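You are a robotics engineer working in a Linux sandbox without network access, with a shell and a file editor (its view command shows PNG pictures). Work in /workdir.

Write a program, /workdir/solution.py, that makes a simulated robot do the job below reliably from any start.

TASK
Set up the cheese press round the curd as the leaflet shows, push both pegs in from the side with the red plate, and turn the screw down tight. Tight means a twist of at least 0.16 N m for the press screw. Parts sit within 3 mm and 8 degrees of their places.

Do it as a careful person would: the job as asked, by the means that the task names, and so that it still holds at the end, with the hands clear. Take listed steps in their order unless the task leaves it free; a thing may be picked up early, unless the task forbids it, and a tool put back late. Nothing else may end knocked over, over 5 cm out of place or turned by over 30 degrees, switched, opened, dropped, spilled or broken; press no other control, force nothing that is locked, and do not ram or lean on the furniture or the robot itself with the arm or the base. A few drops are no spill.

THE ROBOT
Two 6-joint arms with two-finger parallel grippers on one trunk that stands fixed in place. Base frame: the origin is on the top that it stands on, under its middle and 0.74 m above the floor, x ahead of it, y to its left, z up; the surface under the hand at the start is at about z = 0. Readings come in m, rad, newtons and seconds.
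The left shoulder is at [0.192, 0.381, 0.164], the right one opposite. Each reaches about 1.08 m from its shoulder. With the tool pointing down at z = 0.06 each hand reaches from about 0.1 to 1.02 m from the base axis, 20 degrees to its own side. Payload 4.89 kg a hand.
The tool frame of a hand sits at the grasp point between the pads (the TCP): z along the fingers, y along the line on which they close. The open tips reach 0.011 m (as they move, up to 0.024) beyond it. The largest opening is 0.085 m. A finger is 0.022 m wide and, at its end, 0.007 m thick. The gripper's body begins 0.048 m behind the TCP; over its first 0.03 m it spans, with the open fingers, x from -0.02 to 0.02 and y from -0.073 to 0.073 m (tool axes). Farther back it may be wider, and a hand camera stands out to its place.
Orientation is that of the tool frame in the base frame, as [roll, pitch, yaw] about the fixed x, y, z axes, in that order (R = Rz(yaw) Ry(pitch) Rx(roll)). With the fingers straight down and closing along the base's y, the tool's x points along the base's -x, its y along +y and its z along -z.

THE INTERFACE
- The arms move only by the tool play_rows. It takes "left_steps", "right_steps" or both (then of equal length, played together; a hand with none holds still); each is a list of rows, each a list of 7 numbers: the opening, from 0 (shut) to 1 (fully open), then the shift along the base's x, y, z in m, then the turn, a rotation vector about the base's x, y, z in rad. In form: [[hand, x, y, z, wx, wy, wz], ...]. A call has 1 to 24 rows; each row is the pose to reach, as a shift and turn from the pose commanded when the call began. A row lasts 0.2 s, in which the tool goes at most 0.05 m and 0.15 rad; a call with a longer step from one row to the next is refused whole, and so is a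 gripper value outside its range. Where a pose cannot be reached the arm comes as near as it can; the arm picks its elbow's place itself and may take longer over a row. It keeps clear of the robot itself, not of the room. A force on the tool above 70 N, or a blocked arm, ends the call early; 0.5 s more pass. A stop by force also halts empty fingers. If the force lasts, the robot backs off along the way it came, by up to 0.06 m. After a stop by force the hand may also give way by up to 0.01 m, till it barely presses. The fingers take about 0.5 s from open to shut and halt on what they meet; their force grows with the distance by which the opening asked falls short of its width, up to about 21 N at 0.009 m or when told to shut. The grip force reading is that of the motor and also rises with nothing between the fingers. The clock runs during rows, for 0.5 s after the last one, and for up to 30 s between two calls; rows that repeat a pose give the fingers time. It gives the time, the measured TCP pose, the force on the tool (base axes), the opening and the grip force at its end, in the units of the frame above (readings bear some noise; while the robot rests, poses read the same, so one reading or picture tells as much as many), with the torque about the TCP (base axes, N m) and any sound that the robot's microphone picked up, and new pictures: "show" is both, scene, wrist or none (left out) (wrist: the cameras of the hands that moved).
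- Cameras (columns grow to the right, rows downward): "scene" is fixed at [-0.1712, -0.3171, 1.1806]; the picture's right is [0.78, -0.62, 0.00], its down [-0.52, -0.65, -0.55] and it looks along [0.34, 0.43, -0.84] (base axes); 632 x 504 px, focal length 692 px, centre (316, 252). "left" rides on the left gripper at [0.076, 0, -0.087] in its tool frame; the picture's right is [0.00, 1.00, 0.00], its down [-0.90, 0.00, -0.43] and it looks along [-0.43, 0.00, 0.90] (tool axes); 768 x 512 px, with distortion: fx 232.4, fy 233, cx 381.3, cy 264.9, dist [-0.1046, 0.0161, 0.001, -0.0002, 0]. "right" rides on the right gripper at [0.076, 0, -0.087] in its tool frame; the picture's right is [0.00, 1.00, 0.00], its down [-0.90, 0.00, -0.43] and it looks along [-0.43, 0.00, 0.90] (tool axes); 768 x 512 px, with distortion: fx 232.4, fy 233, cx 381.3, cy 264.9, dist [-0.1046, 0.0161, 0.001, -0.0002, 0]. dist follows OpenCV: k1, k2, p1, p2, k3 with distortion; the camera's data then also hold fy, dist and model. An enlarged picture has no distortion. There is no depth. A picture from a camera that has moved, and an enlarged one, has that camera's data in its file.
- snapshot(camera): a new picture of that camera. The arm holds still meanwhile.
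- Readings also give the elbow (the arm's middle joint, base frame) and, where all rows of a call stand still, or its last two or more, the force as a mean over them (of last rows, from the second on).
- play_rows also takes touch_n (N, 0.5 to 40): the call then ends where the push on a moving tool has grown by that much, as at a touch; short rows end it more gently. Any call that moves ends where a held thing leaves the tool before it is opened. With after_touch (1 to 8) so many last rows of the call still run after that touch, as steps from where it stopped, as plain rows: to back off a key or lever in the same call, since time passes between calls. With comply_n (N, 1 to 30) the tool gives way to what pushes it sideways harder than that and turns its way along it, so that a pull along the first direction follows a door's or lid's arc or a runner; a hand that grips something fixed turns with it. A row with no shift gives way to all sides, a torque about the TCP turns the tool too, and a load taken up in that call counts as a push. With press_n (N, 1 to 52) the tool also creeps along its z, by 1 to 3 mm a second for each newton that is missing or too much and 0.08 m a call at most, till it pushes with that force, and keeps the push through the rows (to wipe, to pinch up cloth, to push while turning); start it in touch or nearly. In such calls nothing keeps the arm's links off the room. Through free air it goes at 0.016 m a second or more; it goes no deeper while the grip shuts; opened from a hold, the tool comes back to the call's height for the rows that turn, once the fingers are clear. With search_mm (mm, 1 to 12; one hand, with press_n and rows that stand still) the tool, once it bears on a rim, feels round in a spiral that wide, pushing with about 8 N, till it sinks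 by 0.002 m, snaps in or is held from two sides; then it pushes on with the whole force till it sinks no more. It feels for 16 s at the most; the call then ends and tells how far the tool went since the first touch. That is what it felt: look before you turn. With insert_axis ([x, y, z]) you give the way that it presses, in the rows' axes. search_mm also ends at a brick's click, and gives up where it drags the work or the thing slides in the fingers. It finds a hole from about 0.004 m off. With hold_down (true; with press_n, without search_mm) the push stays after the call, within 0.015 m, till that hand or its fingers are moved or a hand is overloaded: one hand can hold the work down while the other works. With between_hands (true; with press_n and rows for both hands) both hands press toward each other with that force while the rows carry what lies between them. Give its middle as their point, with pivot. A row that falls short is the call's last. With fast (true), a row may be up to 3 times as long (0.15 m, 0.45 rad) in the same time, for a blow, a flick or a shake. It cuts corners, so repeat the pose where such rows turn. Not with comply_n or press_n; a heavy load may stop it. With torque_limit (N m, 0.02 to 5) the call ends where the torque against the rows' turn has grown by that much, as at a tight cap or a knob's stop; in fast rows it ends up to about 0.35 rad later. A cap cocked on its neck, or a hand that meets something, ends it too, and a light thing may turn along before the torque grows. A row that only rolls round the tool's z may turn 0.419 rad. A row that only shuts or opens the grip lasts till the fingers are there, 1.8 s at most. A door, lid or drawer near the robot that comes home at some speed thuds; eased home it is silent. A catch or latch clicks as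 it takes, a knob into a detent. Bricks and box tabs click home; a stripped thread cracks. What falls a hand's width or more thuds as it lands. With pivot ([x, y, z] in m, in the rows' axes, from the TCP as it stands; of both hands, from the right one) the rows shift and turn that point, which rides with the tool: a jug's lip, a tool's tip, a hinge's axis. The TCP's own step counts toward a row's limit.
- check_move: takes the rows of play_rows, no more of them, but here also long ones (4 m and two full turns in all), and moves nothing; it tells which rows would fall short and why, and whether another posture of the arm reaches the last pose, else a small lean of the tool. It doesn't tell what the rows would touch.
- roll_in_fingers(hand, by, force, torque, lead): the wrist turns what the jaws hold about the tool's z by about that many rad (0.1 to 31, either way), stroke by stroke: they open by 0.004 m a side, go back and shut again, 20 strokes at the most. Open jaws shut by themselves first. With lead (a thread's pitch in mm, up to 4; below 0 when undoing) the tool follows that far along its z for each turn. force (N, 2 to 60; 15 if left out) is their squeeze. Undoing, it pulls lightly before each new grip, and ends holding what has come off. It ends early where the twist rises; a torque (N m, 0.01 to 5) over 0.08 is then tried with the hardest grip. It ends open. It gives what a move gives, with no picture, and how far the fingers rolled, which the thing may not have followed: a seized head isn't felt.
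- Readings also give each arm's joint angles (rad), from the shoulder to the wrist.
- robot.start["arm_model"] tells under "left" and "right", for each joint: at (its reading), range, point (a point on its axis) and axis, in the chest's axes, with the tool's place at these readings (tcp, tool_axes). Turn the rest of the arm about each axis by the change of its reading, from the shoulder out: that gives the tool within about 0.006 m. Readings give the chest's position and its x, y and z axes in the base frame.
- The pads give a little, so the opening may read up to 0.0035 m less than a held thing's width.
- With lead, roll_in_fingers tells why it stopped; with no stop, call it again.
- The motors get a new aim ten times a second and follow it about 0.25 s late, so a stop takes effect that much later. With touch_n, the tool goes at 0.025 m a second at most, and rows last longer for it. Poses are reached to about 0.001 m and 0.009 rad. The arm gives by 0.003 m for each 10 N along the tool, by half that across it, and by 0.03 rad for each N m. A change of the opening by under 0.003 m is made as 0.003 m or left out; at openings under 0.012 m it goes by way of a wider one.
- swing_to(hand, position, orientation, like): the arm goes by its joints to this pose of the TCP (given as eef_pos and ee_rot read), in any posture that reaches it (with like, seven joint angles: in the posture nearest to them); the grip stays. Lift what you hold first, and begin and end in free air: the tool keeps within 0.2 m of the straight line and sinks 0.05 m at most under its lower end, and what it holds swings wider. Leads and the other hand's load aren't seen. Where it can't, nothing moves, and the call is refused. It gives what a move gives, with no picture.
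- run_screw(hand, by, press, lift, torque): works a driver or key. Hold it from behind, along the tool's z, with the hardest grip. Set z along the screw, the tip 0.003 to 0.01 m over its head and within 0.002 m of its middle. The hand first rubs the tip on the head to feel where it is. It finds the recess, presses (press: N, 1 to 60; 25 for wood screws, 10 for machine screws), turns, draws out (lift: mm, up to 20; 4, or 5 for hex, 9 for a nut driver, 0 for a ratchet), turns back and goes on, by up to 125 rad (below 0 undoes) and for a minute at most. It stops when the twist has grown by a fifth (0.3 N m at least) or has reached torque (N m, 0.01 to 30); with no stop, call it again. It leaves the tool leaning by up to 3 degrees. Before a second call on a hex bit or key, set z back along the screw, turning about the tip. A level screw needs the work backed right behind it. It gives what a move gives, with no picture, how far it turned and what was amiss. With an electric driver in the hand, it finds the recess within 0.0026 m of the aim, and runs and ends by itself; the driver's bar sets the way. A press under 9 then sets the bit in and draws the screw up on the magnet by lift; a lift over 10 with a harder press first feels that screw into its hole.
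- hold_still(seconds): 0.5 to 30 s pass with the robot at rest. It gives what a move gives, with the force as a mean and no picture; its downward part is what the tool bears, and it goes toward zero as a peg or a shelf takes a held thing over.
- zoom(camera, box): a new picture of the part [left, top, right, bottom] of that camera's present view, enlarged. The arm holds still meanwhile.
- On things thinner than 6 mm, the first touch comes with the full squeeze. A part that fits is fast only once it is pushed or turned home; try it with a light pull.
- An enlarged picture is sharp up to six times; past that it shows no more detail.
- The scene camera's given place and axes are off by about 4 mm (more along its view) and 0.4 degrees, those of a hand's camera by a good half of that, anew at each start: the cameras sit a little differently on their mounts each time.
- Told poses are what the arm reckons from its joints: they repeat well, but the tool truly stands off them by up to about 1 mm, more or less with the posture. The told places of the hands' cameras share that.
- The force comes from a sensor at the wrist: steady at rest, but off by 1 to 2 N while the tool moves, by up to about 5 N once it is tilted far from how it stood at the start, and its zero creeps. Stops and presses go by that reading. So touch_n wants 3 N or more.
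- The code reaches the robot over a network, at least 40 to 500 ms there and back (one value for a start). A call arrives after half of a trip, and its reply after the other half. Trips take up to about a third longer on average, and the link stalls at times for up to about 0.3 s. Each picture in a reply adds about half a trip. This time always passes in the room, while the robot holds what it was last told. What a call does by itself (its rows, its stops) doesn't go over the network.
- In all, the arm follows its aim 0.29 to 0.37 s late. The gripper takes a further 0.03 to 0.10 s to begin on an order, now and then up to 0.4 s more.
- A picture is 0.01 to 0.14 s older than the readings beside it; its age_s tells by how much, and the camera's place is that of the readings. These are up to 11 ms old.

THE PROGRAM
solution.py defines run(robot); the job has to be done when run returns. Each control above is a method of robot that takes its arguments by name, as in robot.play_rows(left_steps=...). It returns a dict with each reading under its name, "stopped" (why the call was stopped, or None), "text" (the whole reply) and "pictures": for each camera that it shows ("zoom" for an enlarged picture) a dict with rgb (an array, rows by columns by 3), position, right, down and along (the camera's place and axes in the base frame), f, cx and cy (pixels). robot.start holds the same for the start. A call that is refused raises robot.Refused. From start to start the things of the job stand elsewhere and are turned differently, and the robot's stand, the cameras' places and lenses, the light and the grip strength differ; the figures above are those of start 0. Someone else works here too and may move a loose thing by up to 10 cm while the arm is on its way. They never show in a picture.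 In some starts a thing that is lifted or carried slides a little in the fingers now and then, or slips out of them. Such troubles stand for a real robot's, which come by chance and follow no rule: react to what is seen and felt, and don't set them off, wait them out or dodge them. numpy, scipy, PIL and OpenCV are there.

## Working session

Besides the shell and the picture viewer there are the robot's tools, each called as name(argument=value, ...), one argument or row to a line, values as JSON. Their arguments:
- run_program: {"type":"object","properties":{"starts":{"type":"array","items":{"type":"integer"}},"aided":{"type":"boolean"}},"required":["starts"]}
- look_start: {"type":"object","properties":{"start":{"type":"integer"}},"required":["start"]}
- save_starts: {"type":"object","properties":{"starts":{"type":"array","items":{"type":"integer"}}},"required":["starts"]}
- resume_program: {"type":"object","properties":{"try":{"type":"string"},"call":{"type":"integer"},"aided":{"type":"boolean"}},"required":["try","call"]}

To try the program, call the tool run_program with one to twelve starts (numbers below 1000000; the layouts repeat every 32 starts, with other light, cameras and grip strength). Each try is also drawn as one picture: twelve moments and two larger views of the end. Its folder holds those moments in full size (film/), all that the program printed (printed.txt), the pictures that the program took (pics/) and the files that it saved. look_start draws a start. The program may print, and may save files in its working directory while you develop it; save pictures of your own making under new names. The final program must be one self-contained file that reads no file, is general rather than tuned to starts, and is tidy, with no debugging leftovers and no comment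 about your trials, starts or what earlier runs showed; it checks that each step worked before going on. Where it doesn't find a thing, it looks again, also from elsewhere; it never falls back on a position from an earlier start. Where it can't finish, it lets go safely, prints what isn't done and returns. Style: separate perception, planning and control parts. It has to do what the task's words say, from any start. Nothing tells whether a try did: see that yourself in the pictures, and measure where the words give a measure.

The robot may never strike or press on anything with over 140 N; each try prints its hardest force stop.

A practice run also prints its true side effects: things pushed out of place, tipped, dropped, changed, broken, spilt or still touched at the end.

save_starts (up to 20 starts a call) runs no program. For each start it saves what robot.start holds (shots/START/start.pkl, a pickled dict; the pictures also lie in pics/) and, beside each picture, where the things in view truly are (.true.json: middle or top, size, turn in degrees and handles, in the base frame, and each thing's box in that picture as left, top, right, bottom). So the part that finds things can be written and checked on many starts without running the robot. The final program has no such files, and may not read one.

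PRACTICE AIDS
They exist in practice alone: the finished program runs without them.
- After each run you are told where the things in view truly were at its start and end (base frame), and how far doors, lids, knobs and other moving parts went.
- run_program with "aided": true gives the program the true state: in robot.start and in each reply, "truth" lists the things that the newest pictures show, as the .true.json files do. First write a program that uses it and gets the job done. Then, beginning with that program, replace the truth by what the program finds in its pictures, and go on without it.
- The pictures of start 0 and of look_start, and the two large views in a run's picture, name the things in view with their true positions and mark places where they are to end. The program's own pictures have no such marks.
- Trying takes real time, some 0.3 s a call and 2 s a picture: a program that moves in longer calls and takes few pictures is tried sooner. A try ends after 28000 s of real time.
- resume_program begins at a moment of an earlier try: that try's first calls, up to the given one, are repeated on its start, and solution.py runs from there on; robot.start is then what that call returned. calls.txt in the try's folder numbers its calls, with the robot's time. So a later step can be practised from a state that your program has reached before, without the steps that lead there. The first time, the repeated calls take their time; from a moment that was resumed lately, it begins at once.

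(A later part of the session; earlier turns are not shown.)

```bash
cd /workdir && cat src/57_shoves.py && ls runs/058_start14 runs/058_start4 | head -40 && cat runs/058_start14/printed.txt
```

```text
# ======================================================================================
# Planning: getting a part out of a corner where it can't be gripped
# ======================================================================================

# How far the finger tips stay over the floor, and how far short of the part they come down.
SKIM, RUN_UP = 2 * MM, 8.5 * MM

# How much it tells against a shove of a long thing that it goes sideways; round ones roll off the fingers.
VEERING = {"peg": 1.0, "screw": 0.3, "post": 0.15, "beam": 0.15}

Shove = namedtuple("Shove", "arm tool parking thing start way")


def gap_between(thing, other):
    return other.body.depth(apply(inverse(other.T) @ thing.T, skin_of(thing.kind)[0][::5])).min()


def lengthwise(scene, thing):
    """The level direction in which a thing slides most surely: along a wall that it lies at, or else along itself."""
    length = unit(thing.T[:3, 0 if thing.kind == "beam" else 2] * [1, 1, 0] + 1e-6 * X)
    walls = [unit(axis * [1, 1, 0]) for other in scene.known([thing]) if other.kind in FOLDS and gap_between(thing, other) < 0.012
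             for axis in other.T[:3, :3].T if abs(axis @ length) > 0.9]
    return max(walls, key=lambda wall: abs(wall @ length), default=length)


def shoves_for(scene, thing):
    """Level shifts that would bring a thing out into the open, the best first; at most two in each direction."""
    points = apply(thing.T, skin_of(thing.kind)[0][::5])
    under = np.append(thing.middle[:2], lowest_point(thing.kind, thing.T) - 4 * MM)

    def room(shifts):
        moved = points + np.array(shifts)[:, None]
        edges = np.minimum(moved[..., 0] + 0.03, scene.left_edge - 0.02 - moved[..., 1])
        return np.min([scene.distance(moved, 0.06, [thing]), edges] + [capsule.depth(moved) for capsule in scene.stand], 0)

    def merit(way):
        return np.minimum(room([way + high * Z for high in (0, 0.06, 0.12)]), 0.06).mean() - 0.03 * np.linalg.norm(way)

    def open_to(way):
        shifts = np.linspace(0 * X, way, 16)
        borne = under[2] < 0.01 or scene.distance(under + shifts[1:], 0.01, [thing]).max() < 4 * MM
        return borne and room(shifts).min() > least and merit(way) > at_present

    along, ways = lengthwise(scene, thing), []
    least, at_present = min(room([0 * X]).min(), 0) - 2 * MM, merit(0 * X)
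    for heading in np.radians(np.arange(0, 360, 7.5)):
        lengths = (far * apply(turn(Z, heading), along) for far in (0.015, 0.03, 0.05, 0.075, 0.11, 0.16, 0.22))
        found = sorted(filter(open_to, lengths), key=merit)
        ways += found[-1:] + [way for way in found if np.linalg.norm(way) < 0.7 * np.linalg.norm(found[-1])][-1:]
    return sorted(ways, key=lambda way: VEERING.get(thing.kind, 0) * np.linalg.norm(np.cross(way, along)) - merit(way))


def free_run(tools, ahead, points):
    """For each pose and point: how far the shut finger tips go till they squarely meet it, if they ever do."""
    half = np.array([0.011, 0.0073, 0.019])
    local = (points - tools[:, None, :3, 3]) @ tools[:, :3, :3] - (finger_reach(0) - half[2]) * Z
    heading = (ahead @ tools[:, :3, :3])[:, None] + 1e-9
    abreast, span = local / heading, (half - 1.5 * MM) / np.abs(heading)
    enter, leave = (abreast - span).max(2), (abreast + span).min(2)
    return np.where(enter < leave, enter, np.inf)


def hand_fits(scene, tools, ignore=()):
    """Which of the poses leave room for the shut hand, wherever the arm may be; the finger tips are tried first."""
    fits, spheres = np.ones(len(tools), bool), hand_spheres(0)
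    for group in (spheres[:16], spheres[-6:], spheres[16:-6]):
        centres = group[:, :3] @ tools[fits, :3, :3].transpose(0, 2, 1) + tools[fits, None, :3, 3]
        needed = group[:, 3] + group[:, 4]
        fits[fits] = (np.minimum(scene.distance(centres, needed, ignore), centres[..., 2]) >= needed).all(1)
    return fits


def shoving_poses(scene, thing, way, centred):
    """Poses from which the shut finger tips could push a thing along a way, with a cost for meeting it off its rear end.

    `centred` chooses those that meet the very middle of that end, or the others."""
    ahead, aside = unit(way), unit(np.cross(Z, way))
    points = apply(thing.T, skin_of(thing.kind)[0])
    rear, floor = points[points @ ahead < (points @ ahead).min() + 4 * MM].mean(0), points[:, 2].min() + SKIM
    rear[2] = np.clip(rear[2], floor + 2.5 * MM, floor + 0.015)
    tips, tools = list(itertools.product((-0.011, 0.011), (-0.0073, 0.0073), [finger_reach(0)])), []
    for yaw, lean, sway in itertools.product((0, 90, 180, 270), (0, -20, -40, 15), (0, -8, 8, -18, 18, -28, 28, -40, 40)):
        R = tipped(sway, ahead) @ tipped(lean, aside) @ frame((0, 0, 0), -Z, ahead) @ tipped(yaw, Z)
        corners = apply(R, tips)
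        origin = np.append(rear[:2] - corners[:, :2].mean(0), floor - corners[:, 2].min())
        tools += [shift(origin + offset * MM * aside) @ R for offset in range(-12, 13, 2)]
    tools = np.array(tools)
    met = np.isfinite(free_run(tools, ahead, rear + np.array([0, -2, 2, -4, 4, -6, 6])[:, None] * MM * aside))
    tools, costs = tools[met[:, 0] == centred], 0.8 * np.sum(~met[met[:, 0] == centred], 1)
    run = free_run(tools, ahead, points).min(1)
    live = np.isfinite(run)
    tools[live, :3, 3] += (run[live, None] - RUN_UP) * ahead
    for part in (0, 1, 0.5):
        live[live] = hand_fits(scene, shift(part * way) @ tools[live], [thing] if part else [])
    best = np.flatnonzero(live)[np.argsort(costs[live], kind="stable")[:250]]
    return tools[best], costs[best]


def best_shove(arm, thing, way, tools, costs):
    """The cost of the best of the poses from which to push a thing along a way, and that pose."""
    beside, backing = arm.mover(0, None, [thing]), np.linspace(0, STANDOFF, 6)
    cost, best = best_tool(arm, tools, [(arm.mover(0, None), slide(tools, -tools[:, :3, 2], backing), 0),
                                        (beside, slide(tools, way, np.linspace(1, 0, 12)), 0),
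                                        (beside, slide(shift(way) @ tools, -tools[:, :3, 2], backing), 0)], costs=costs)
    return cost, tools[best]


def plan_shove(rig, thing, tried):
    """A shove of a cornered thing, or None. It differs from those `tried` in vain, and if it can be, frees the thing at once."""
    fallback, ways = None, shoves_for(rig.scene, thing) if np.ptp(thing.corners[:, 2]) < 0.1 else []
    for centred, way in itertools.product((True, False), ways):
        if any(np.linalg.norm(shove.start - thing.middle) < 5 * MM and angle_between(shove.way, way) < 0.3 for shove in tried):
            continue
        tools, costs = shoving_poses(rig.scene, thing, way, centred)
        chosen = len(tools) and best_hand(rig, lambda arm: best_shove(arm, thing, way, tools, costs))
        if chosen:
            with imagined(thing, shift(way - RUN_UP * unit(way)) @ thing.T), rig.arms_parked(Arm.PARKING):
                frees = can_pick(rig.ready_arms, thing)
            shove = Shove(*chosen, thing, thing.middle, way)
            if frees:
                return shove
            fallback = fallback or shove
    return fallback


def plan_elbow_room(rig, thing, failed):
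    """A transfer that takes the nearest loose neighbour away from a cornered thing, or None."""
    def gap_to(part):
        return gap_between(part, thing)

    def taken_away(part):
        return plan_staging(rig.ready_arms, rig.scene, part, lambda: 0.0 if gap_to(part) > 0.11 else np.inf, failed)

    neighbours = [part for part in rig.scene.loose() if part is not thing and gap_to(part) < 0.09]
    with rig.arms_parked(Arm.PARKING):
        return next(filter(None, map(taken_away, sorted(neighbours, key=gap_to))), None)
runs/058_start14:
calls.txt
ck0074.pkl
ck0085.pkl
ck0118.pkl
ck0142.pkl
ck0169.pkl
ck0193.pkl
ck0217.pkl
ck0241.pkl
ck0266.pkl
ck0311.pkl
ck0337.pkl
ck0361.pkl
ck0397.pkl
ck0422.pkl
ck0438.pkl
ck0484.pkl
ck0530.pkl
ck0531.pkl
ck0577.pkl
ck0624.pkl
ck0625.pkl
ck0681.pkl
ck0687.pkl
ck0744.pkl
ck0849.pkl
ck0954.pkl
ck0962.pkl
ck1018.pkl
film
film.png
log.txt
looks.pkl
pics
printed.txt
solution.py

runs/058_start4:
calls.txt
trouble: the dish slipped out of the left hand
trouble: the beam slipped out of the left hand
trouble: the peg has to be taken another way
trouble: no way was found to take the peg where it lay
trouble: the peg has to be taken another way
trouble: no way was found to take the peg where it lay
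trouble: the peg has to be taken another way
trouble: no way was found to take the peg where it lay
trouble: the peg has to be taken another way
trouble: no way was found to take the peg where it lay
trouble: the peg has to be taken another way
trouble: the peg is not where it was seen
trouble: the peg has to be taken another way
trouble: no way was found to take the peg where it lay
trouble: the peg has to be taken another way
trouble: no way was found to take the peg where it lay
trouble: the peg has to be taken another way
trouble: the peg is not where it was seen
trouble: the peg has to be taken another way
trouble: the peg has to be taken another way
giving up: the peg has to be taken another way
not done: the peg is not fitted; the screw is not fitted; the screw is not tight
```

```bash
cd /workdir && cat src/70_looking.py && cat src/56_transfers.py
```

```text
# ======================================================================================
# Control: moving the cameras to look
# ======================================================================================

# Postures from which an arm's camera covers its half of the table: pan, the wrist's reach, and the hand's pitch.
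SURVEY = ((0.85, 0.27, 0.0), (0.5, 0.38, 0.1), (0.15, 0.44, 0.15), (0.15, 0.2, 0.0), (-0.45, 0.4, 0.15),
          (-0.75, 0.17, 0.0), (-1.35, 0.24, 0.0))
SECOND_SURVEY = ((0.7, 0.4, 0.3), (0.55, 0.15, -0.3), (0.3, 0.3, -0.4), (-0.15, 0.42, -0.1), (-0.3, 0.25, -0.4),
                 (-0.9, 0.35, -0.2), (-1.25, 0.17, -0.4))


def facing(direction, yaw):
    """The tool's orientation in which its camera sees along a direction, clear of the fingers."""
    return frame((0, 0, 0), direction, [np.cos(yaw), np.sin(yaw), 0]) @ turn(X, -0.33) @ inverse(CAMERA_MOUNT)


def travel_to_any(arm, tools):
    """Goes to the first of the poses that the arm can take with room to spare; tells whether there was one."""
    tools = np.array(tools)
    q = arm.kinematics.solve(tools)
    out_from_column = np.linalg.norm((arm.kinematics.chain(q)["knuckle"] - arm.kinematics.base)[:, :2], axis=1)
    easy = (arm.mover(arm.gap, arm.load).room(q) > 0.012) & (np.abs(q[:, 0]) < 1.7) & (out_from_column > 0.22)
    return any(arm.travel(T) for T in tools[easy][:3])


def go_to_viewpoint(arm, target, far, tilt, azimuth, yaw=0.0):
    """Goes to see a target from about this side; the angles count from the direction in which the arm reaches."""
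    heading = np.arctan2(*(target - arm.kinematics.base)[1::-1])
    ahead, wanted = apply(turn(Z, heading), X), apply(turn(Z, heading + azimuth) @ turn(Y, tilt), Z)
    sides = [unit(wanted + lean * ahead) for lean in (0, -0.4, 0.4, -0.8)]
    return travel_to_any(arm, [shift(target + (far + more) * side) @ facing(-side, heading - np.pi / 2 + yaw + twist)
                               for side, more, twist in itertools.product(sides, (0, 0.07), (0, -0.6, 0.6, -1.3, 1.3))])


def look_at_shoulder(arm, pan):
    """Views of the table round the arm's column, where its shoulder will swing, taken with the first joint at `pan`."""
    kinematics, views = arm.kinematics, []
    for far in (0.42, 0.22):
        chain = {name: v[0] for name, v in kinematics.chain(kinematics.from_polar(np.array([[pan, far, 0.45, 0, 0, 0]]))).items()}
        sight = kinematics.base * [1, 1, 0] + 0.2 * chain["side"] + 0.08 * chain["link"] - chain["knuckle"]
        turns = [facing(sight, np.arctan2(chain["link"][1], chain["link"][0]) + yaw) for yaw in (-1.57, -0.8, -2.4)]
        if travel_to_any(arm, [pose(R[:3, :3], chain["knuckle"] + kinematics.hand * R[:3, 2]) for R in turns]):
            views.append(arm.look())
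    return views


def survey_with(arm, postures):
    kinematics, views = arm.kinematics, []
    for pan, far, pitch in postures:
        if any(arm.travel(kinematics.forward(kinematics.from_polar(np.array([[pan, far + more, 0.42, 0, 0, pan]]))[0])
                          @ turn(Y, pitch - 1.5 * more)) for more in (0, 0.08, 0.16)):
            views.append(arm.look())
    return views


def survey(rig, postures):
    """Views of the whole table."""
    views = []
    for arm in sorted(rig.arms, key=lambda arm: -arm.joints[0]):
        arm.other.park()
        views += survey_with(arm, postures[::1 if arm.joints[0] > -0.3 else -1])
    return views


def first_survey(rig):
    """Views of the whole table, taken so that no shoulder swings before standing posts have been looked for."""
    scene, views = rig.scene, [arm.look() for arm in rig.arms]
    pans = {arm: arm.joints[0] for arm in rig.arms}
    early = views + [view for arm in rig.arms for view in look_at_shoulder(arm, pans[arm])]
    scene.find(scene.of_kind("post"), early, 0.45)
    for arm in sorted(rig.arms, key=lambda arm: -pans[arm]):
        arm.other.park()
        for pan in np.arange(pans[arm] + 0.7, 0.6, 0.7):
            early += look_at_shoulder(arm, pan)
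            scene.find(scene.of_kind("post"), early, 0.45)
        views += survey_with(arm, SURVEY)
    return views


def look_round(rig, spot, radius=0.2):
    """Views of a spot and what lies round it, from several sides."""
    spot, views = np.array([*spot[:2], min(spot[2], 0.1)]), []
    points = spot + radius * np.array([X, -X, Y, -Y])
    for arm in sorted(rig.arms, key=lambda arm: abs(np.linalg.norm(spot - arm.kinematics.base) - 0.45) - arm.camera.calibrated):
        if len(views) < 3:
            arm.other.park()
            for tilt, azimuth in ((0.5, 1.6), (0.0, 0.0), (0.5, -1.6), (0.45, np.pi)):
                if go_to_viewpoint(arm, spot, 0.38, tilt, azimuth):
                    views.append(arm.look(points))
    return views


def find_in_press(scene, views):
    """Looks for the part that was to go in next at its place, if it is missing."""
    kind = next_kind(scene)
    for place in open_places(scene, kind) if kind else ():
        for part in [part for part in scene.missing() if part.kind == kind][:1]:
            scene.find_at(part, landings(scene, kind, place), views)


def look_again(rig, spot):
    """Brings the scene up to date round a spot, and over the whole table if a part is then missing."""
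    scene = rig.scene
    views = look_round(rig, spot)
    find_in_press(scene, views)
    scene.review(views, np.maximum(spot - [0.3, 0.3, 1], scene.LOW), np.minimum(spot + [0.3, 0.3, 1], scene.HIGH))
    if scene.missing():
        search_table(rig, views)


def search_table(rig, views):
    """Looks over the whole table, twice if need be, for what is missing; `views` are still valid ones."""
    for postures in (SURVEY, SECOND_SURVEY):
        views = views + survey(rig, postures)
        rig.scene.review(views)
        find_in_press(rig.scene, views)
        if not rig.scene.missing():
            break
    rig.scene.map_rest(views)


def calibrate(arm):
    """Finds how the arm's camera truly sits, from views of its finger pads and of the base; gives those of the base."""
    scene = arm.rig.scene
    if not arm.can_face(scene.base.middle):
        return []
    arm.other.park()
    arm.grip(FULL_GAP)
    for _ in range(2):
        views = []
        for far, tilt, azimuth, yaw in ((0.27, 0.05, 0, 1.5), (0.3, 0.55, -1.6, 0), (0.3, 0.55, 1.6, 0), (0.27, 0.05, 0, -1.5)):
            if go_to_viewpoint(arm, scene.base.middle, far, tilt, azimuth, yaw):
                views.append(arm.look(scene.base.corners, 0.012))
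        pads = arm.look(corners_of(OPEN_PADS, arm.tool), 0.003)
        pads.screens = []
        if len(views) < 2 or scene.calibrate(arm.camera, arm.name, views + [pads]):
            return views
        look_again(arm.rig, scene.base.middle)
    return []


def find_red_plate(rig):
    """Looks at the base's long sides till it is plain which of them bears the red plate."""
    scene, views = rig.scene, []
    for tilt, arm in itertools.product((0.8, 0.45), sorted(rig.arms, key=lambda arm: -arm.joints[0])):
        arm.other.park()
        reach = scene.base.middle - arm.kinematics.base
        for side in (-1, 1):
            outward = side * scene.base.T[:3, 1]
            azimuth = np.arctan2(np.cross(reach, outward)[2], reach @ outward)
            if go_to_viewpoint(arm, scene.base.middle, 0.3, tilt, azimuth):
                views.append(arm.look(scene.base.corners, 0.012))
        if views and scene.refit(scene.base, views, 0.003) < SURE:
            raise Trouble("the base is not where it was seen", scene.base.middle)
        if scene.face_base(views):
            return
    raise Trouble("the red plate was not seen on the base", scene.base.middle)


def explore(rig):
    """Finds the kit and all else on the table, and calibrates the cameras."""
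    scene, views = rig.scene, first_survey(rig)
    scene.take_stock(views)
    if scene.missing():
        views += survey(rig, SECOND_SURVEY)
        scene.take_stock(views)
    if scene.base.T is None:
        raise Unfinished("the base was not found")
    scene.face_base(views)
    if not scene.face_base([view for arm in sorted(rig.arms, key=lambda arm: -arm.joints[0]) for view in calibrate(arm)]):
        find_red_plate(rig)
    for thing in scene.known([scene.base]):
        scene.refit(thing, nearest_views(views, thing.kind, thing.T, scene.scenery([thing])), 0.004)
# ======================================================================================
# Planning: which hand takes which part, and how
# ======================================================================================

STANDOFF, LIFT, HOVER = 0.075, 0.06, 0.02
STROKE = 5 * np.pi / 3

# The cost put on going on from a state that is a step forward, though no single transfer leads from it into the press.
UNPLANNED = 15.0

Transfer = namedtuple("Transfer", "cost arm thing grasp tool place parking")


def slide(poses, directions, distances):
    """For each pose, the poses shifted along its direction by the distances."""
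    moved = np.repeat(poses[:, None], len(distances), 1)
    moved[..., :3, 3] += np.asarray(distances)[:, None] * np.reshape(directions, (-1, 1, 3))
    return moved


def best_tool(arm, tools, checks, leeway=0.0, costs=0.0):
    """The cost and index of the best of the tool poses; each check is a mover and the lines it must pass."""
    room = np.where(tools[:, 2, 2] < 0.1, 1.0, -1.0)
    for mover, lines, credit in checks:
        live = room >= 0
        if live.any():
            found = mover.room_on(lines[live], leeway)
            room[live] = np.minimum(room[live], np.where(found < 0, found, found + credit))
    q = arm.kinematics.solve(tools)
    strain = (0.03 * np.abs(q[:, 5]) + 2 * np.maximum(np.abs(q[:, 5]) - 2.6, 0) + np.maximum(0.7 - q[:, 2], 0)
              + 0.5 * np.minimum(np.abs(q[:, 5] - arm.joints[5]), 0.3))
    crowding = 1.5 * (1 - np.clip(room / 0.012, 0, 1)) ** 2 + (1.5 + len(arm.missed)) * np.maximum(1 - room / SCANT, 0)
    strain += sum(2.5 * (np.linalg.norm((tools - missed) * [0.1, 0.1, 0.1, 1], axis=(1, 2)) < 0.015) for missed in arm.missed)
    cost = np.where(room < 0, np.inf, costs + crowding + strain + 0.8 * (1 + tools[:, 2, 2]) + 0.5 * np.abs(tools[:, 2, 1]))
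    return cost.min(), int(np.argmin(cost))


def grasp_frame(thing):
    """A thing's pose, less the roll of a round thing that lies on its side."""
    T = thing.T
    return frame(T[:3, 3], T[:3, 2], Z) if thing.kind not in FOLDS and abs(T[2, 2]) < 0.9 else T


def best_pick(arm, thing, grasp):
    """The cost of the best way for an arm to take a thing with a grasp, and the tool's pose for it."""
    tools = grasp_frame(thing) @ symmetries(thing.kind) @ grasp.T
    tools = tools[(tools[:, 2, 2] < -0.35) & (np.abs(tools[:, 2, 1]) < 0.4)]
    if not len(tools):
        return np.inf, None
    cost, best = best_tool(arm, tools, [
        (arm.mover(grasp.gap, None, [thing]), slide(tools, -tools[:, :3, 2], np.linspace(0, STANDOFF, 7)), 0),
        (arm.mover(grasp.width, None, [thing]), tools[:, None], 0),
        (arm.mover(grasp.width, Load(thing, inverse(grasp.T))), slide(tools, Z, np.linspace(LIFT, 0.025, 4)), 0.004)])
    return cost, tools[best]


def released_gap(kind, width):
    return min(width + 2 * FITS[kind].play * MM, FULL_GAP)


def best_place(arm, load, width, place):
    """The cost of the best way to bring a load to its place, and the place with the part turned to suit.

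    A load that is already in the hand never sits quite as planned, and so gets some leeway."""
    turns = symmetries(load.thing.kind)
    tools = place.T @ turns @ inverse(load.T)
    opened = arm.mover(released_gap(load.thing.kind, width), None, [load.thing])
    cost, best = best_tool(arm, tools, [
        (opened, slide(tools, -tools[:, :3, 2], np.linspace(0, STANDOFF, 6)), 0),
        (arm.mover(width, None, [load.thing]), slide(tools, -place.way, np.linspace(0, place.entry, 5)), 0),
        (arm.mover(width, load), slide(tools, -place.way, [place.entry + HOVER]), 0.004)], 2.5 * MM * (load is arm.load))
    return cost, place._replace(T=place.T @ turns[best])


def plan_transfer(arms, things, places, failed=()):
    """The best way of taking one of the things to one of the places, or None; `failed` ones cost more."""
    best = None
    for grasp in grasps_for(things[0].kind):
        if best and grasp.cost > best.cost - 0.6:
            break
        for arm, thing in itertools.product(arms, things):
            cost, tool = best_pick(arm, thing, grasp)
            cost += grasp.cost + sum(0.4 + 0.8 * (t.grasp.T is grasp.T) + 0.8 * np.allclose(t.parking, arm.other.planned_parking)
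                                     for t in failed if t.arm is arm and t.thing is thing)
            for place in places:
                if cost < (best.cost if best else np.inf):
                    far = distance(tool, place.T) + np.linalg.norm(place.T[:2, 3] - arm.kinematics.base[:2])
                    total = cost + 0.3 * far + best_place(arm, Load(thing, inverse(grasp.T)), grasp.width, place)[0]
                    if total < (best.cost if best else np.inf):
                        best = Transfer(total, arm, thing, grasp, tool, place, arm.other.planned_parking)
    return best


@contextmanager
def imagined(thing, T):
    """Within this, a thing is taken to be somewhere else, or nowhere."""
    true, thing.T = thing.T, T
    try:
        yield
    finally:
        thing.T = true


def uprightness(thing):
    return abs(thing.T[2, 2]) if thing.kind in REVERSIBLE else thing.T[2, 2]


def can_pick(arms, thing):
    return any(np.isfinite(best_pick(arm, thing, grasp)[0]) for grasp in grasps_for(thing.kind) for arm in arms)


def plan_staging(arms, scene, thing, sequel, failed):
    """A transfer of a thing to a spot on the table, or None. Its cost includes `sequel()`, that of going on from there."""
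    if can_pick(arms, thing):
        for spot in table_places(scene, thing, (thing.middle + scene.base.middle) / 2):
            transfer = plan_transfer(arms, [thing], [spot], failed)
            if transfer:
                with imagined(thing, spot.T):
                    cost = transfer.cost + sequel()
                if np.isfinite(cost):
                    return transfer._replace(cost=cost)
    return None


def plan_step(rig, kind, failed):
    """The next transfer towards fitting a part of this kind: into the press, to a handier spot, or of what is in its way."""
    scene, arms = rig.scene, rig.ready_arms
    loose = scene.loose()
    things, places = [part for part in loose if part.kind == kind], open_places(scene, kind)

    def direct():
        return plan_transfer(arms, things, places, failed)

    def direct_cost():
        transfer = direct()
        return transfer.cost if transfer else np.inf

    def staged():
        def restaged(thing):
            def outlook():
                return min(direct_cost(), UNPLANNED if uprightness(thing) > righted else np.inf)

            righted = uprightness(thing) + 0.25
            return plan_staging(arms, scene, thing, outlook, failed)

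        return next(filter(None, map(restaged, things)), None)

    def cleared():
        def outlook():
            return min(direct_cost(), UNPLANNED) if any(can_pick(arms, thing) for thing in things) else np.inf

        def gap_to(blocker):
            return min(np.linalg.norm(blocker.middle - thing.middle) for thing in things + [scene.base])

        as_it_is = outlook()
        for blocker in sorted((part for part in loose if part not in things), key=gap_to)[:5]:
            with imagined(blocker, None):
                blocks = outlook() < as_it_is - 2
            transfer = blocks and plan_staging(arms, scene, blocker, outlook, failed)
            if transfer:
                return transfer
        return None

    options = []
    for extra, least, plan in ((0.0, 1.0, direct), (1.5, 3.0, staged), (2.5, 5.0, cleared)):
        for further, pans in ((0.0, Arm.PARKING), (2.5, Arm.PARKING_FAR_OUT)):
            if things and all(cost > extra + further + least for cost, _ in options):
                with rig.arms_parked(pans):
                    transfer = plan()
                options += [(transfer.cost + extra + further, transfer)] if transfer else []
    return min(options, key=lambda option: option[0])[1] if options else None


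def best_hand(rig, plan):
    """The arm for which `plan(arm)`, a cost and a tool pose, comes out best, with that pose and the other arm's parking."""
    for pans in (Arm.PARKING, Arm.PARKING_FAR_OUT):
        with rig.arms_parked(pans):
            options = [(*plan(arm), arm, arm.other.planned_parking) for arm in rig.ready_arms]
        cost, tool, arm, parking = min(options, key=lambda option: option[0] + 0.5 * distance(option[1], option[2].tool))
        if np.isfinite(cost):
            return arm, tool, parking
    return None


def best_push(arm, peg, way):
    """The cost of the best pose in which the shut finger tips meet the head of a peg that is home, and that pose."""
    head = apply(place_of(arm.rig.scene, "peg", peg.side).T, PEG_LENGTH * Z) - 2 * MM * Z
    tools = []
    for tilt, side in itertools.product(np.radians([15, 35, 0, 55]), (1, -1)):
        R = frame((0, 0, 0), np.sin(tilt) * way - np.cos(tilt) * Z, -side * way)
        tools.append(shift(head - apply(R, [-side * 0.011, 0, finger_reach(0)])) @ R)
    tools, mover = np.array(tools), arm.mover(0, None, [peg])
    behind = shift(-(FITS["peg"].slack + 6) * MM * way) @ tools
    cost, best = best_tool(arm, tools, [(mover, slide(tools, -way, np.linspace(0, 0.03, 4)), 0),
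                                        (mover, slide(behind, -tools[:, :3, 2], np.linspace(0, STANDOFF, 5)), 0)])
    return cost, tools[best]


def knob_pose(screw, orientation):
    """The tool's pose, turned as given, in which the pads lie beside the screw's knob."""
    return pose(orientation[:3, :3], apply(screw.T, (SCREW_KNOB + 0.009) * Z))


def best_knob_grip(arm, screw, gap):
    """The cost of turning the screw's knob from above with this arm, and the tool's pose at the start of a stroke."""
    tools = knob_pose(screw, TOOL_DOWN) @ symmetries("screw")
    roll = np.nan_to_num(arm.kinematics.solve(tools)[:, 5] * arm.kinematics.mirror[1], nan=np.pi)
    room = arm.mover(gap, None, [screw]).room_on(slide(tools, Z, np.linspace(-0.01, STANDOFF, 6)))
    free = np.sum((room >= 0) & (np.abs(roll) < STROKE / 2 + 0.14)) > 20
    return 0.0 if free else np.inf, tools[np.argmin(np.abs(roll + STROKE / 2))]
```

```bash
cd /workdir && grep -v "    held \|wind" runs/058_start14/log.txt | awk '/peg/{f=1} f' | tail -n +1 | cut -c1-220 | tail -120
```

```text
[681 1732s c848] == peg peg left cost 4.68 g0.35 w16/34 tilt 63 side -1 at [ 0.275 -0.233  0.057] park -2.1
[686 1780s c853]     refit peg 0.20 v1 d[0. 0. 0.] r0 e[ -63.  -370.4 -125.1]
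[687 1780s c854] |     found
[687 1780s c854]     relocate False
[687 1780s c854] TROUBLE the peg is not where it was seen
[688 1784s c854] -- look_again [ 0.275 -0.233  0.057]
[691 1800s c871]   TEXT arm would meet the other arm; short by 0.012 m and 0.052 rad) right_eef_pos: [0.2144, -0.5267, 0.2584] right_ee_rot: [2.561, -0.75
[691 1807s c871]   SHORT [ -85.2  -73.5 -164.1] [ 1.2   0.32  1.62  2.06  2.18 -1.62]
[692 1807s c871]   TEXT arm would meet the other arm; short by 0.004 m and 0.017 rad) right_eef_pos: [0.2143, -0.5267, 0.2584] right_ee_rot: [2.561, -0.75
[692 1808s c871]   SHORT [29.1 25.1 16.7] [ 1.2   0.32  1.62  2.06  2.18 -1.62]
[693 1808s c875]   TEXT arm would meet the other arm; short by 0.006 m and 0.122 rad) right_eef_pos: [0.2143, -0.5267, 0.2584] right_ee_rot: [2.561, -0.75
[693 1813s c875]   SHORT [-80.2 -26.8   5. ] [ 1.2   0.32  1.62  2.06  2.18 -1.62]
[695 1814s c879]   TEXT arm would meet the other arm; short by 0.008 m and 0.122 rad) right_eef_pos: [0.2143, -0.5267, 0.2584] right_ee_rot: [2.561, -0.75
[695 1820s c879]   SHORT [-83.1  31.7  30.7] [ 1.12  0.21  1.65  1.96  2.13 -1.5 ]
[704 1843s c893] -- search_table 
[734 1898s c902]     refit leaflet 0.68 v4 d[-0.1 -1.6  0.3] r4 
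[734 1898s c919] |     found | peg 0.53 [ 0.27 -0.24]
[734 1898s c922]   STOP (off) peg [0.301, 0.286, 0.043] tilt 50 208 mm
[734 1898s c922]   lies peg [457.3 -87.1  35.6] axis [-0.09  0.01  1.  ]
[734 1898s c957] == peg peg left cost 6.50 g1.20 w16/23 tilt 50 side -1 at [ 0.27  -0.235  0.037] park -2.1
[740 1952s c960]     refit peg 0.50 v1 d[0. 0. 0.] r0 e[ -68.2 -372.2 -144.9]
[741 1952s c961] |     found | peg 0.55 [ 0.27 -0.23]
[741 1952s c961]     relocate True
[743 1955s c962]     refit peg 0.46 v1 d[0. 0. 0.] r0 e[ -70.4 -369.1 -137.4]
[744 1955s c963] |     found | peg 0.57 [ 0.28 -0.38]
[744 1955s c963]     relocate True
[744 1955s c963] TROUBLE the peg has to be taken another way
[744 1955s c1007] == peg None
[744 1955s c1053] == peg None
[744 1955s c1085] == shove peg None
[744 1955s c1091] == room None
[744 1955s c1091] TROUBLE no way was found to take the peg where it lay
[744 1955s c1091] -- look_again [ 0.278 -0.379  0.028]
[754 2006s c1112] -- search_table 
[785 2064s c1143]     relocate_press True
[785 2064s c1147]     refit leaflet 0.69 v4 d[ 0.3  0.  -0.1] r2 
[814 2131s c1170]     refit beam 0.70 v4 d[0. 0. 0.] r0 e[ 0.7 -0.2  4.1]
[814 2131s c1171]     refit base 0.68 v4 d[0. 0. 0.] r0 e[-0.3  0.5  0.8]
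[814 2131s c1215]     relocate_press True
[814 2131s c1250]   STOP (off) peg [0.301, 0.286, 0.043] tilt 50 208 mm
[814 2131s c1250] -- search_table 
[843 2199s c1253]     refit beam 0.76 v4 d[-0.1  0.4  0.2] r2 e[0.5 0.4 4.7]
[843 2199s c1256]     refit peg 0.84 v4 d[-0.3  0.3  0.2] r3 e[0.  0.1 0.6]
[843 2199s c1256]     refit beam 0.75 v4 d[ 0.5 -0.5 -0.5] r2 e[ 1.  -0.1  4.2]
[843 2199s c1258]     refit screw 0.82 v4 d[-0.4 -0.1  0.8] r11 e[ 0.5 -0.4  0.7]
[843 2199s c1258]     refit leaflet 0.68 v4 d[-1.2 -2.   1.3] r7 
[843 2199s c1258]     refit holder 0.78 v4 d[-0.4  0.   1.5] r4 
[843 2199s c1259]     refit rest 0.77 v4 d[-0.1 -0.2  0.6] r4 e[ 0.3 -0.1  0.6]
[843 2199s c1259]     refit saucer 0.82 v4 d[ 1.  -0.3 -0.5] r1 e[0.9 0.6 0.2]
[843 2199s c1261] |     found
[843 2199s c1270] |     found
[843 2199s c1273] |     found | peg 0.54 [ 0.27 -0.23]
[843 2199s c1318] == peg peg left cost 8.64 g0.85 w16/23 tilt 69 side -1 at [ 0.271 -0.235  0.037] park -1.0
[848 2245s c1319]     refit peg 0.36 v1 d[0. 0. 0.] r0 e[ -66.5 -371.8 -144.8]
[849 2245s c1320] |     found | peg 0.59 [ 0.27 -0.38]
[849 2245s c1320]     relocate True
[849 2245s c1320] TROUBLE the peg has to be taken another way
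[849 2245s c1336] == peg None
[849 2245s c1353] == peg None
[849 2245s c1391] == shove peg None
[849 2245s c1391] == room None
[849 2245s c1391] TROUBLE no way was found to take the peg where it lay
[849 2245s c1391] -- look_again [ 0.272 -0.375  0.028]
[860 2309s c1393]     refit rest 0.64 v3 d[-0.6  1.  -0.8] r4 
[860 2309s c1399] -- search_table 
[890 2361s c1428]     relocate_press True
[890 2361s c1432]     refit leaflet 0.68 v4 d[ 0.1 -0.3 -0.2] r1 
[919 2428s c1455]     refit base 0.70 v4 d[0. 0. 0.] r0 e[-0.2  0.4  0.5]
[919 2428s c1498]     relocate_press True
[919 2428s c1530]   STOP (off) peg [0.301, 0.286, 0.043] tilt 50 208 mm
[919 2428s c1530] -- search_table 
[948 2496s c1534]     refit beam 0.77 v4 d[-0.6  0.5 -0.1] r2 e[0.2 0.3 4.7]
[948 2496s c1536]     refit peg 0.83 v4 d[-0.3  0.  -0.2] r2 e[ 0.1 -0.1  0.6]
[948 2496s c1537]     refit beam 0.73 v4 d[ 0.4 -0.2 -0.7] r1 e[0.7 0.1 4.1]
[948 2496s c1538]     refit screw 0.82 v4 d[-0.4 -0.3  0.2] r16 e[ 0.6 -0.6  0.8]
[948 2496s c1539]     refit leaflet 0.68 v4 d[-0.8 -1.3  1.2] r8 
[948 2496s c1539]     refit holder 0.78 v4 d[-0.6 -0.6 -0.2] r6 
[948 2496s c1539]     refit rest 0.77 v4 d[ 0.7 -0.8  1. ] r1 e[ 0.3 -0.2  0.7]
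[948 2496s c1539]     refit saucer 0.83 v4 d[ 1.6 -0.1 -0.6] r0 e[ 1.   0.8 -0.3]
[948 2496s c1542] |     found
[948 2496s c1551] |     found
[948 2496s c1553] |     found | peg 0.54 [ 0.28 -0.88]
[948 2496s c1567] == peg None
[948 2496s c1598] == peg peg right cost 12.28 g3.50 w8/12 tilt 7 side None at [ 0.277 -0.879  0.008] park -2.1
[953 2539s c1599]     refit peg 0.29 v1 d[0. 0. 0.] r0 e[  -60.8 -1016.1  -174.1]
[954 2539s c1600] |     found | peg 0.50 [ 0.27 -0.85]
[954 2539s c1600]     relocate True
[954 2539s c1600] TROUBLE the peg has to be taken another way
[955 2543s c1607] == peg None
[955 2543s c1640] == peg peg right cost 9.27 g1.20 w16/23 tilt 50 side -1 at [ 0.275 -0.852  0.03 ] park -2.1
[958 2578s c1640]     refit peg 0.22 v1 d[0. 0. 0.] r0 e[ -63.1 -988.7 -152.2]
[959 2578s c1641] |     found | peg 0.51 [ 0.26 -0.86]
[959 2578s c1641]     relocate True
[961 2580s c1642]     refit peg 0.40 v1 d[0. 0. 0.] r0 e[  -77.7 -1000.   -152. ]
[962 2580s c1643] |     found
[962 2580s c1643]     relocate False
[962 2580s c1643] TROUBLE the peg is not where it was seen
[962 2580s c1643] -- look_again [ 0.26  -0.863  0.03 ]
[973 2618s c1650] -- search_table 
[1003 2670s c1660]     refit leaflet 0.66 v4 d[ 0.4 -0.1 -0. ] r2 
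[1003 2670s c1676] |     found | peg 0.56 [ 0.27 -0.23]
[1003 2670s c1678]   STOP (off) peg [0.301, 0.286, 0.043] tilt 50 207 mm
[1003 2670s c1678]   lies peg [456.7 -88.6  35.6] axis [-0.08  0.06  0.99]
[1003 2670s c1732] == peg peg left cost 10.90 g0.70 w16/34 tilt 51 side -1 at [ 0.269 -0.235  0.037] park -1.0
[1008 2716s c1733]     refit peg 0.48 v1 d[0. 0. 0.] r0 e[ -69.2 -371.7 -145.1]
[1009 2716s c1734] |     found | peg 0.52 [ 0.27 -0.23]
[1009 2716s c1734]     relocate True
[1013 2731s c1735]     refit peg 0.44 v1 d[0. 0. 0.] r0 e[ -69.8 -369.9 -139.5]
[1014 2731s c1736] |     found | peg 0.58 [ 0.27 -0.23]
[1014 2731s c1736]     relocate True
[1017 2744s c1736]     refit peg 0.28 v1 d[0. 0. 0.] r0 e[ -65.6 -368.8 -135.7]
[1018 2744s c1738] |     found | peg 0.73 [ 0.27 -0.23]
[1018 2744s c1738]     relocate True
[1018 2744s c1738] TROUBLE the peg has to be taken another way
[1018 2744s c1802] == peg peg left cost 10.03 g0.35 w16/34 tilt 67 side -1 at [ 0.267 -0.229  0.055] park -1.0
[1022 2787s c1802]     refit peg 0.21 v1 d[0. 0. 0.] r0 e[ -70.7 -366.5 -127.3]
[1023 2787s c1803] |     found | peg 0.52 [ 0.27 -0.38]
[1023 2787s c1803]     relocate True
[1023 2787s c1803] TROUBLE the peg has to be taken another way
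[1025 2799s c1804] END
```

View /workdir/runs/058_start14/film.png

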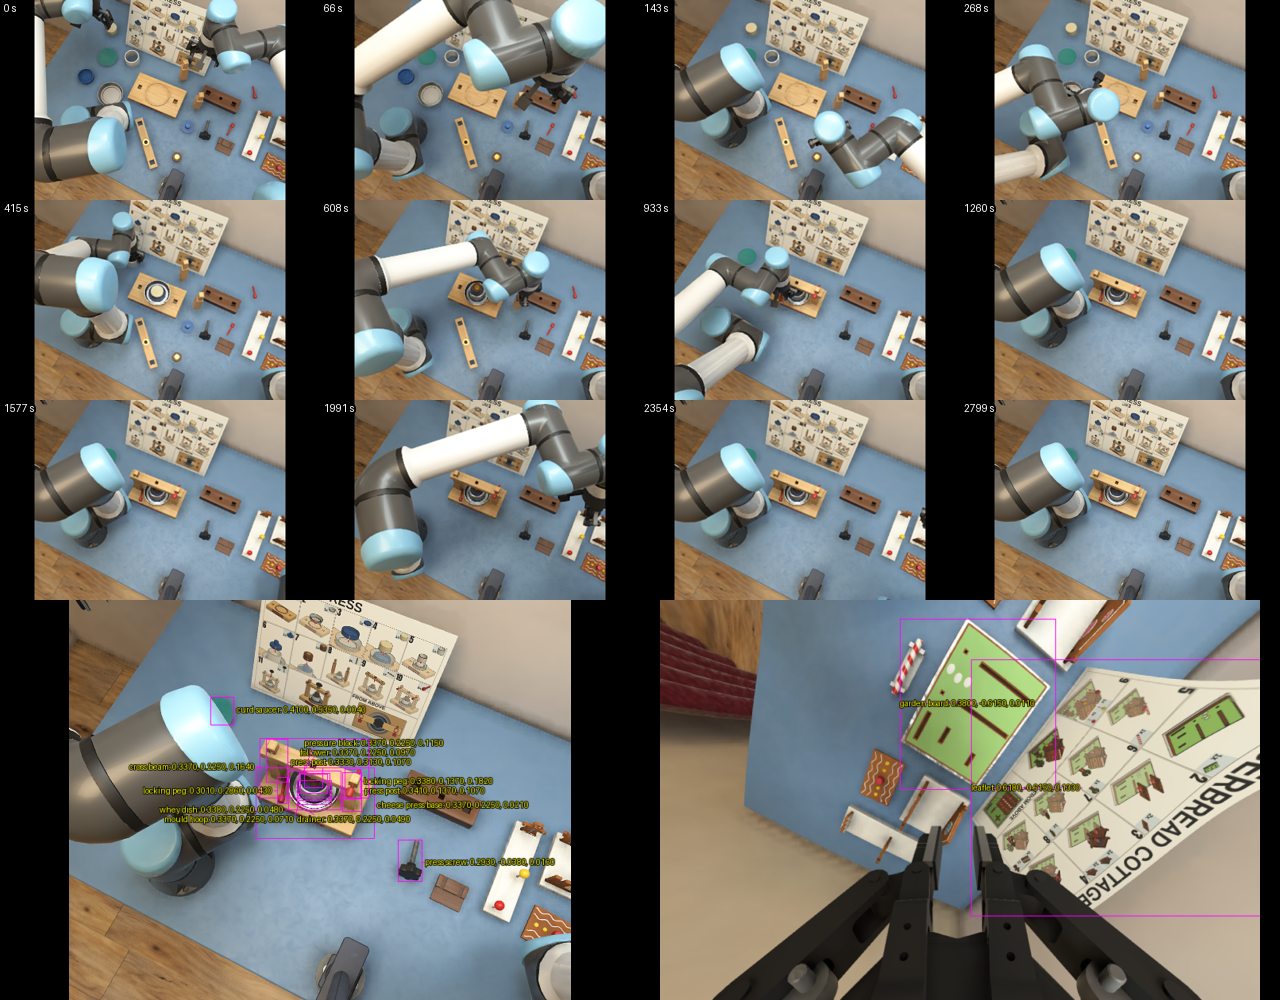

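```bash
cd /workdir && grep -v "    held \|wind" runs/058_start14/log.txt | awk '/== beam/{f=1} f' | cut -c1-200 | head -130
```

```text
[348 744s c273] == beam beam left cost 1.64 g1.00 w36/43 tilt 0 side 0 at [0.339 0.388 0.015] park -1.0
[351 755s c273]     refit beam 0.87 v1 d[ 0.  -0.4 -0. ] r2 e[ 0.5  0.4 -0.2]
[353 757s c273]     look covers 0.75 f256
[353 757s c273]     refit beam 0.91 v1 d[-0.1  0.2  0. ] r2 e[ 0.4  0.6 -0.2]
[355 762s c273]     go touch 5 -> False off[ 0.3 -0.6  0.4] F[-0.2  0.6 -0.1] gap 42.8
[356 764s c273]     grip gap 36.0 f34.1
[359 767s c273]     look covers 0.89 f231
[360 767s c274]   STOP play_rows stopped in row 7 (left hand): the held thing left the tool; the commanded pose is now the measured one
[361 771s c274]     grip gap 0.0 f26.6
[361 771s c274] TROUBLE the beam slipped out of the left hand
[361 771s c274] -- look_again [0.339 0.388 0.235]
[372 801s c288] |     found | beam 0.76 [0.35 0.42]
[372 801s c288]   lies beam [-190.4   23.    18. ] axis [-0.18 -0.98  0.  ]
[372 801s c288] == beam beam left cost 0.53 g0.00 w36/54 tilt 0 side 0 at [0.352 0.416 0.019] park -1.0
[375 821s c288]     refit beam 0.76 v1 d[-0.2 -0.3  0.4] r4 e[-0.1 -0.3  4.7]
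[377 823s c288]     refit beam 0.78 v1 d[0.  0.2 0.1] r3 e[-0.1 -0.1  4.8]
[379 827s c288]     go touch 5 -> False off[-0.  -0.3 -0.4] F[-0.6  0.4 -0.1] gap 54.0
[380 828s c288]     grip gap 36.0 f34.4
[387 838s c289]     refit base 0.95 v2 d[ 0.4  0.  -0. ] r0 e[ 0.5 -0.1  0.7]
[390 840s c290]     refit base 0.94 v2 d[-0.1 -0.  -0.2] r0 e[ 0.4 -0.1  0.5]
[393 849s c290]     go touch 4 -> True off[ 0.1 -0.1  5.6] F[-0.5  0.9  0.2] gap 36.0
[393 849s c290]   pushed beam [-1.4  0.1  4. ]
[397 854s c290]     refit beam 0.75 v1 d[ 0.  -0.1 -0.1] r7 e[ 0.7 -0.3  4.7]
[397 854s c290]   seat beam True [-1.5  0.2  2.7]
[397 854s c293] == peg peg left cost 1.51 g0.35 w16/34 tilt 14 side 1 at [ 0.34  -0.134  0.008] park -1.0
[400 864s c293]     refit peg 0.95 v1 d[ 0.9 -0.3 -1.2] r5 e[0.5 0.2 0.6]
[402 866s c294]     refit peg 0.94 v1 d[ 0.1 -0.3  0.2] r2 e[ 0.6 -0.   0.8]
[404 870s c294]     go touch 5 -> False off[-0.3  0.2 -0.6] F[0. 1. 0.] gap 33.5
[405 872s c294]     grip gap 15.5 f34.8
[412 883s c294]     refit beam 0.85 v2 d[-3.3 -0.3 -0.5] r6 e[-2.7 -0.4  5.7]
[412 883s c294]     refit post 0.79 v2 d[-2.8 -0.2 -0.9] r11 e[-2.5 -0.2  0.8]
[412 883s c295]     refit beam 0.84 v2 d[ 0.1  0.1 -0. ] r0 e[-2.7 -0.4  5.7]
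[415 885s c295]     refit beam 0.82 v2 d[ 1.  -2.7 -0.2] r7 e[-1.6 -3.1  5.5]
[415 885s c295]     refit post 0.85 v2 d[ 1.5  0.1 -0.5] r8 e[-1.  -0.1  0.2]
[415 885s c295]     refit beam 0.82 v2 d[ 0.  -0.4 -0. ] r3 e[-1.6 -3.5  5.5]
[417 893s c295]     go touch 5 -> False off[ 0.1 -0.1 -0. ] F[-0.8  1.6 -0.8] gap 15.5
[417 893s c295]   pushed peg [-1.   0.2  4.3]
[421 898s c295]     refit peg 0.92 v1 d[-0.1  0.   1. ] r8 e[-1.4 -0.4  1.6]
[421 898s c295]   seat peg True [-0.9  0.9  7.6]
[422 898s c296]     refit post 0.76 v1 d[ 0.8  0.2 -0.1] r6 e[-0.2  0.1  0.2]
[422 898s c296]     refit beam 0.86 v1 d[1.2 3.4 0. ] r4 e[-0.4 -0.2  5.5]
[422 898s c296]     refit peg 0.92 v1 d[ 0.1  0.1 -0. ] r4 e[-1.3 -0.3  1.6]
[422 898s c296]   peg gap 0.7
[422 898s c300] == peg peg left cost 3.19 g0.00 w16/34 tilt 6 side -1 at [ 0.554 -0.169  0.007] park -1.0
[425 908s c300]     refit peg 0.95 v1 d[-0.7 -1.1 -0.4] r3 e[-0.  -0.5  0.5]
[427 909s c300]     refit peg 0.95 v1 d[ 0.1 -0.1 -0.1] r0 e[ 0.1 -0.6  0.4]
[429 914s c300]     go touch 5 -> False off[ 0.1 -0.3 -0. ] F[-0.4  0.6  0.2] gap 33.5
[430 915s c300]     grip gap 15.5 f34.4
[438 933s c301]   STOP (made) let go of peg at [-0.048 -0.037  0.107]
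[439 936s c301] -- look_again [0.298 0.271 0.108]
[449 965s c304]     refit beam 0.66 v4 d[0. 0. 0.] r0 e[-0.4 -0.2  5.5]
[449 965s c314]     relocate_press True
[449 965s c316]     refit beam 0.67 v4 d[ 1.2 -0.1 -0.7] r4 e[0.8 0.1 4.7]
[449 965s c319] -- search_table 
[478 1023s c322]     refit beam 0.67 v4 d[0. 0. 0.] r0 e[0.8 0.1 4.7]
[478 1023s c353]     relocate_press True
[478 1023s c356]     refit beam 0.66 v4 d[ 0.3 -0.3 -0.6] r1 e[0.8 0.  4.7]
[478 1023s c373] |     found | peg 0.53 [ 0.27 -0.23]
[478 1023s c375]   STOP (off) peg [0.301, 0.286, 0.043] tilt 50 207 mm
[478 1023s c375]   lies peg [456.8 -86.   35.1] axis [-0.06 -0.04  1.  ]
[478 1023s c383] == peg peg left cost 6.33 g2.00 w16/23 tilt 54 side -1 at [ 0.271 -0.235  0.037] park -1.0
[483 1067s c384]     refit peg 0.38 v1 d[0. 0. 0.] r0 e[ -67.1 -371.6 -145.4]
[484 1067s c384] |     found | peg 0.66 [ 0.27 -0.36]
[484 1067s c384]     relocate True
[484 1067s c384] TROUBLE the peg has to be taken another way
[484 1067s c398] == peg None
[484 1067s c412] == peg None
[484 1067s c439] == shove peg None
[484 1067s c440] == room None
[484 1067s c440] TROUBLE no way was found to take the peg where it lay
[484 1067s c440] -- look_again [ 0.269 -0.358  0.025]
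[495 1129s c441]     refit rest 0.66 v3 d[-1.   1.1 -0.9] r3 
[495 1129s c447] -- search_table 
[525 1181s c456]     refit leaflet 0.68 v4 d[-0.1 -0.5  0.1] r1 
[525 1181s c456]     refit rest 0.67 v4 d[ 0.  -0.1 -0. ] r2 e[-0.4  0.9 -0.3]
[525 1181s c470] |     found | peg 0.55 [ 0.28 -0.88]
[525 1181s c473]   STOP (off) peg [0.301, 0.286, 0.043] tilt 50 207 mm
[525 1181s c473]   lies peg [1100.4 -107.4    7.5] axis [-0.99 -0.01  0.12]
[525 1181s c484] == peg None
[525 1181s c505] == peg peg right cost 10.57 g2.50 w8/15 tilt 7 side None at [ 0.277 -0.878  0.009] park -1.0
[529 1222s c506]     refit peg 0.30 v1 d[0. 0. 0.] r0 e[  -61.  -1015.5  -173. ]
[530 1222s c507] |     found | peg 0.51 [ 0.27 -0.85]
[530 1222s c507]     relocate True
[530 1222s c507] TROUBLE the peg has to be taken another way
[531 1225s c514] == peg None
[531 1225s c522] == peg None
[531 1225s c540] == shove peg None
[531 1225s c540] == room None
[531 1225s c540] TROUBLE no way was found to take the peg where it lay
[531 1225s c540] -- look_again [ 0.275 -0.852  0.03 ]
[541 1285s c547] -- search_table 
[571 1335s c555]     refit leaflet 0.69 v4 d[-0.   0.4  0. ] r2 
[571 1335s c569] |     found | peg 0.54 [ 0.27 -0.23]
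[571 1335s c571]   STOP (off) peg [0.301, 0.286, 0.043] tilt 50 208 mm
[571 1335s c571]   lies peg [456.5 -85.5  36. ] axis [-0.07 -0.06  1.  ]
[571 1335s c584] == peg peg left cost 5.58 g0.85 w16/23 tilt 69 side -1 at [ 0.271 -0.234  0.037] park -1.0
[576 1381s c585]     refit peg 0.38 v1 d[0. 0. 0.] r0 e[ -66.7 -371.3 -144.5]
[577 1381s c586] |     found | peg 0.62 [ 0.27 -0.38]
[577 1381s c586]     relocate True
[577 1381s c586] TROUBLE the peg has to be taken another way
[577 1381s c601] == peg None
[577 1381s c616] == peg None
[577 1381s c653] == shove peg None
[577 1381s c653] == room None
[577 1381s c653] TROUBLE no way was found to take the peg where it lay
[577 1381s c653] -- look_again [ 0.272 -0.377  0.027]
[588 1444s c655]     refit rest 0.65 v3 d[-0.5  0.9 -1. ] r2 
[588 1444s c662] -- search_table 
[618 1497s c670]     refit leaflet 0.69 v4 d[ 0.1 -0.8  0. ] r2 
[618 1497s c686] |     found | peg 0.55 [ 0.28 -0.88]
[618 1497s c688]   STOP (off) peg [0.301, 0.286, 0.043] tilt 50 208 mm
[618 1497s c688]   lies peg [1100.6 -107.2    7.4] axis [-0.99 -0.01  0.12]
[618 1497s c699] == peg None
[618 1497s c723] == peg peg right cost 10.70 g2.50 w8/15 tilt 7 side None at [ 0.277 -0.879  0.009] park -2.1
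[623 1541s c724]     refit peg 0.32 v1 d[0. 0. 0.] r0 e[  -60.8 -1015.7  -173.1]
[624 1541s c724] |     found | peg 0.52 [ 0.27 -0.85]
[624 1541s c724]     relocate True
[624 1541s c724] TROUBLE the peg has to be taken another way
[625 1544s c732] == peg None
[625 1544s c740] == peg None
[625 1544s c758] == shove peg None
[625 1544s c759] == room None
[625 1544s c759] TROUBLE no way was found to take the peg where it lay
[625 1544s c759] -- look_again [ 0.275 -0.852  0.03 ]
[636 1608s c765] -- search_table 
[666 1658s c773]     refit leaflet 0.70 v4 d[-0.1  0.8 -0.2] r3 
[666 1658s c788] |     found | peg 0.53 [ 0.27 -0.23]
[666 1658s c790]   STOP (off) peg [0.301, 0.286, 0.043] tilt 50 207 mm
[666 1658s c790]   lies peg [456.9 -85.7  36. ] axis [-0.07 -0.06  1.  ]
[666 1658s c807] == peg peg left cost 6.81 g0.70 w16/34 tilt 46 side -1 at [ 0.271 -0.235  0.037] park -1.0
```

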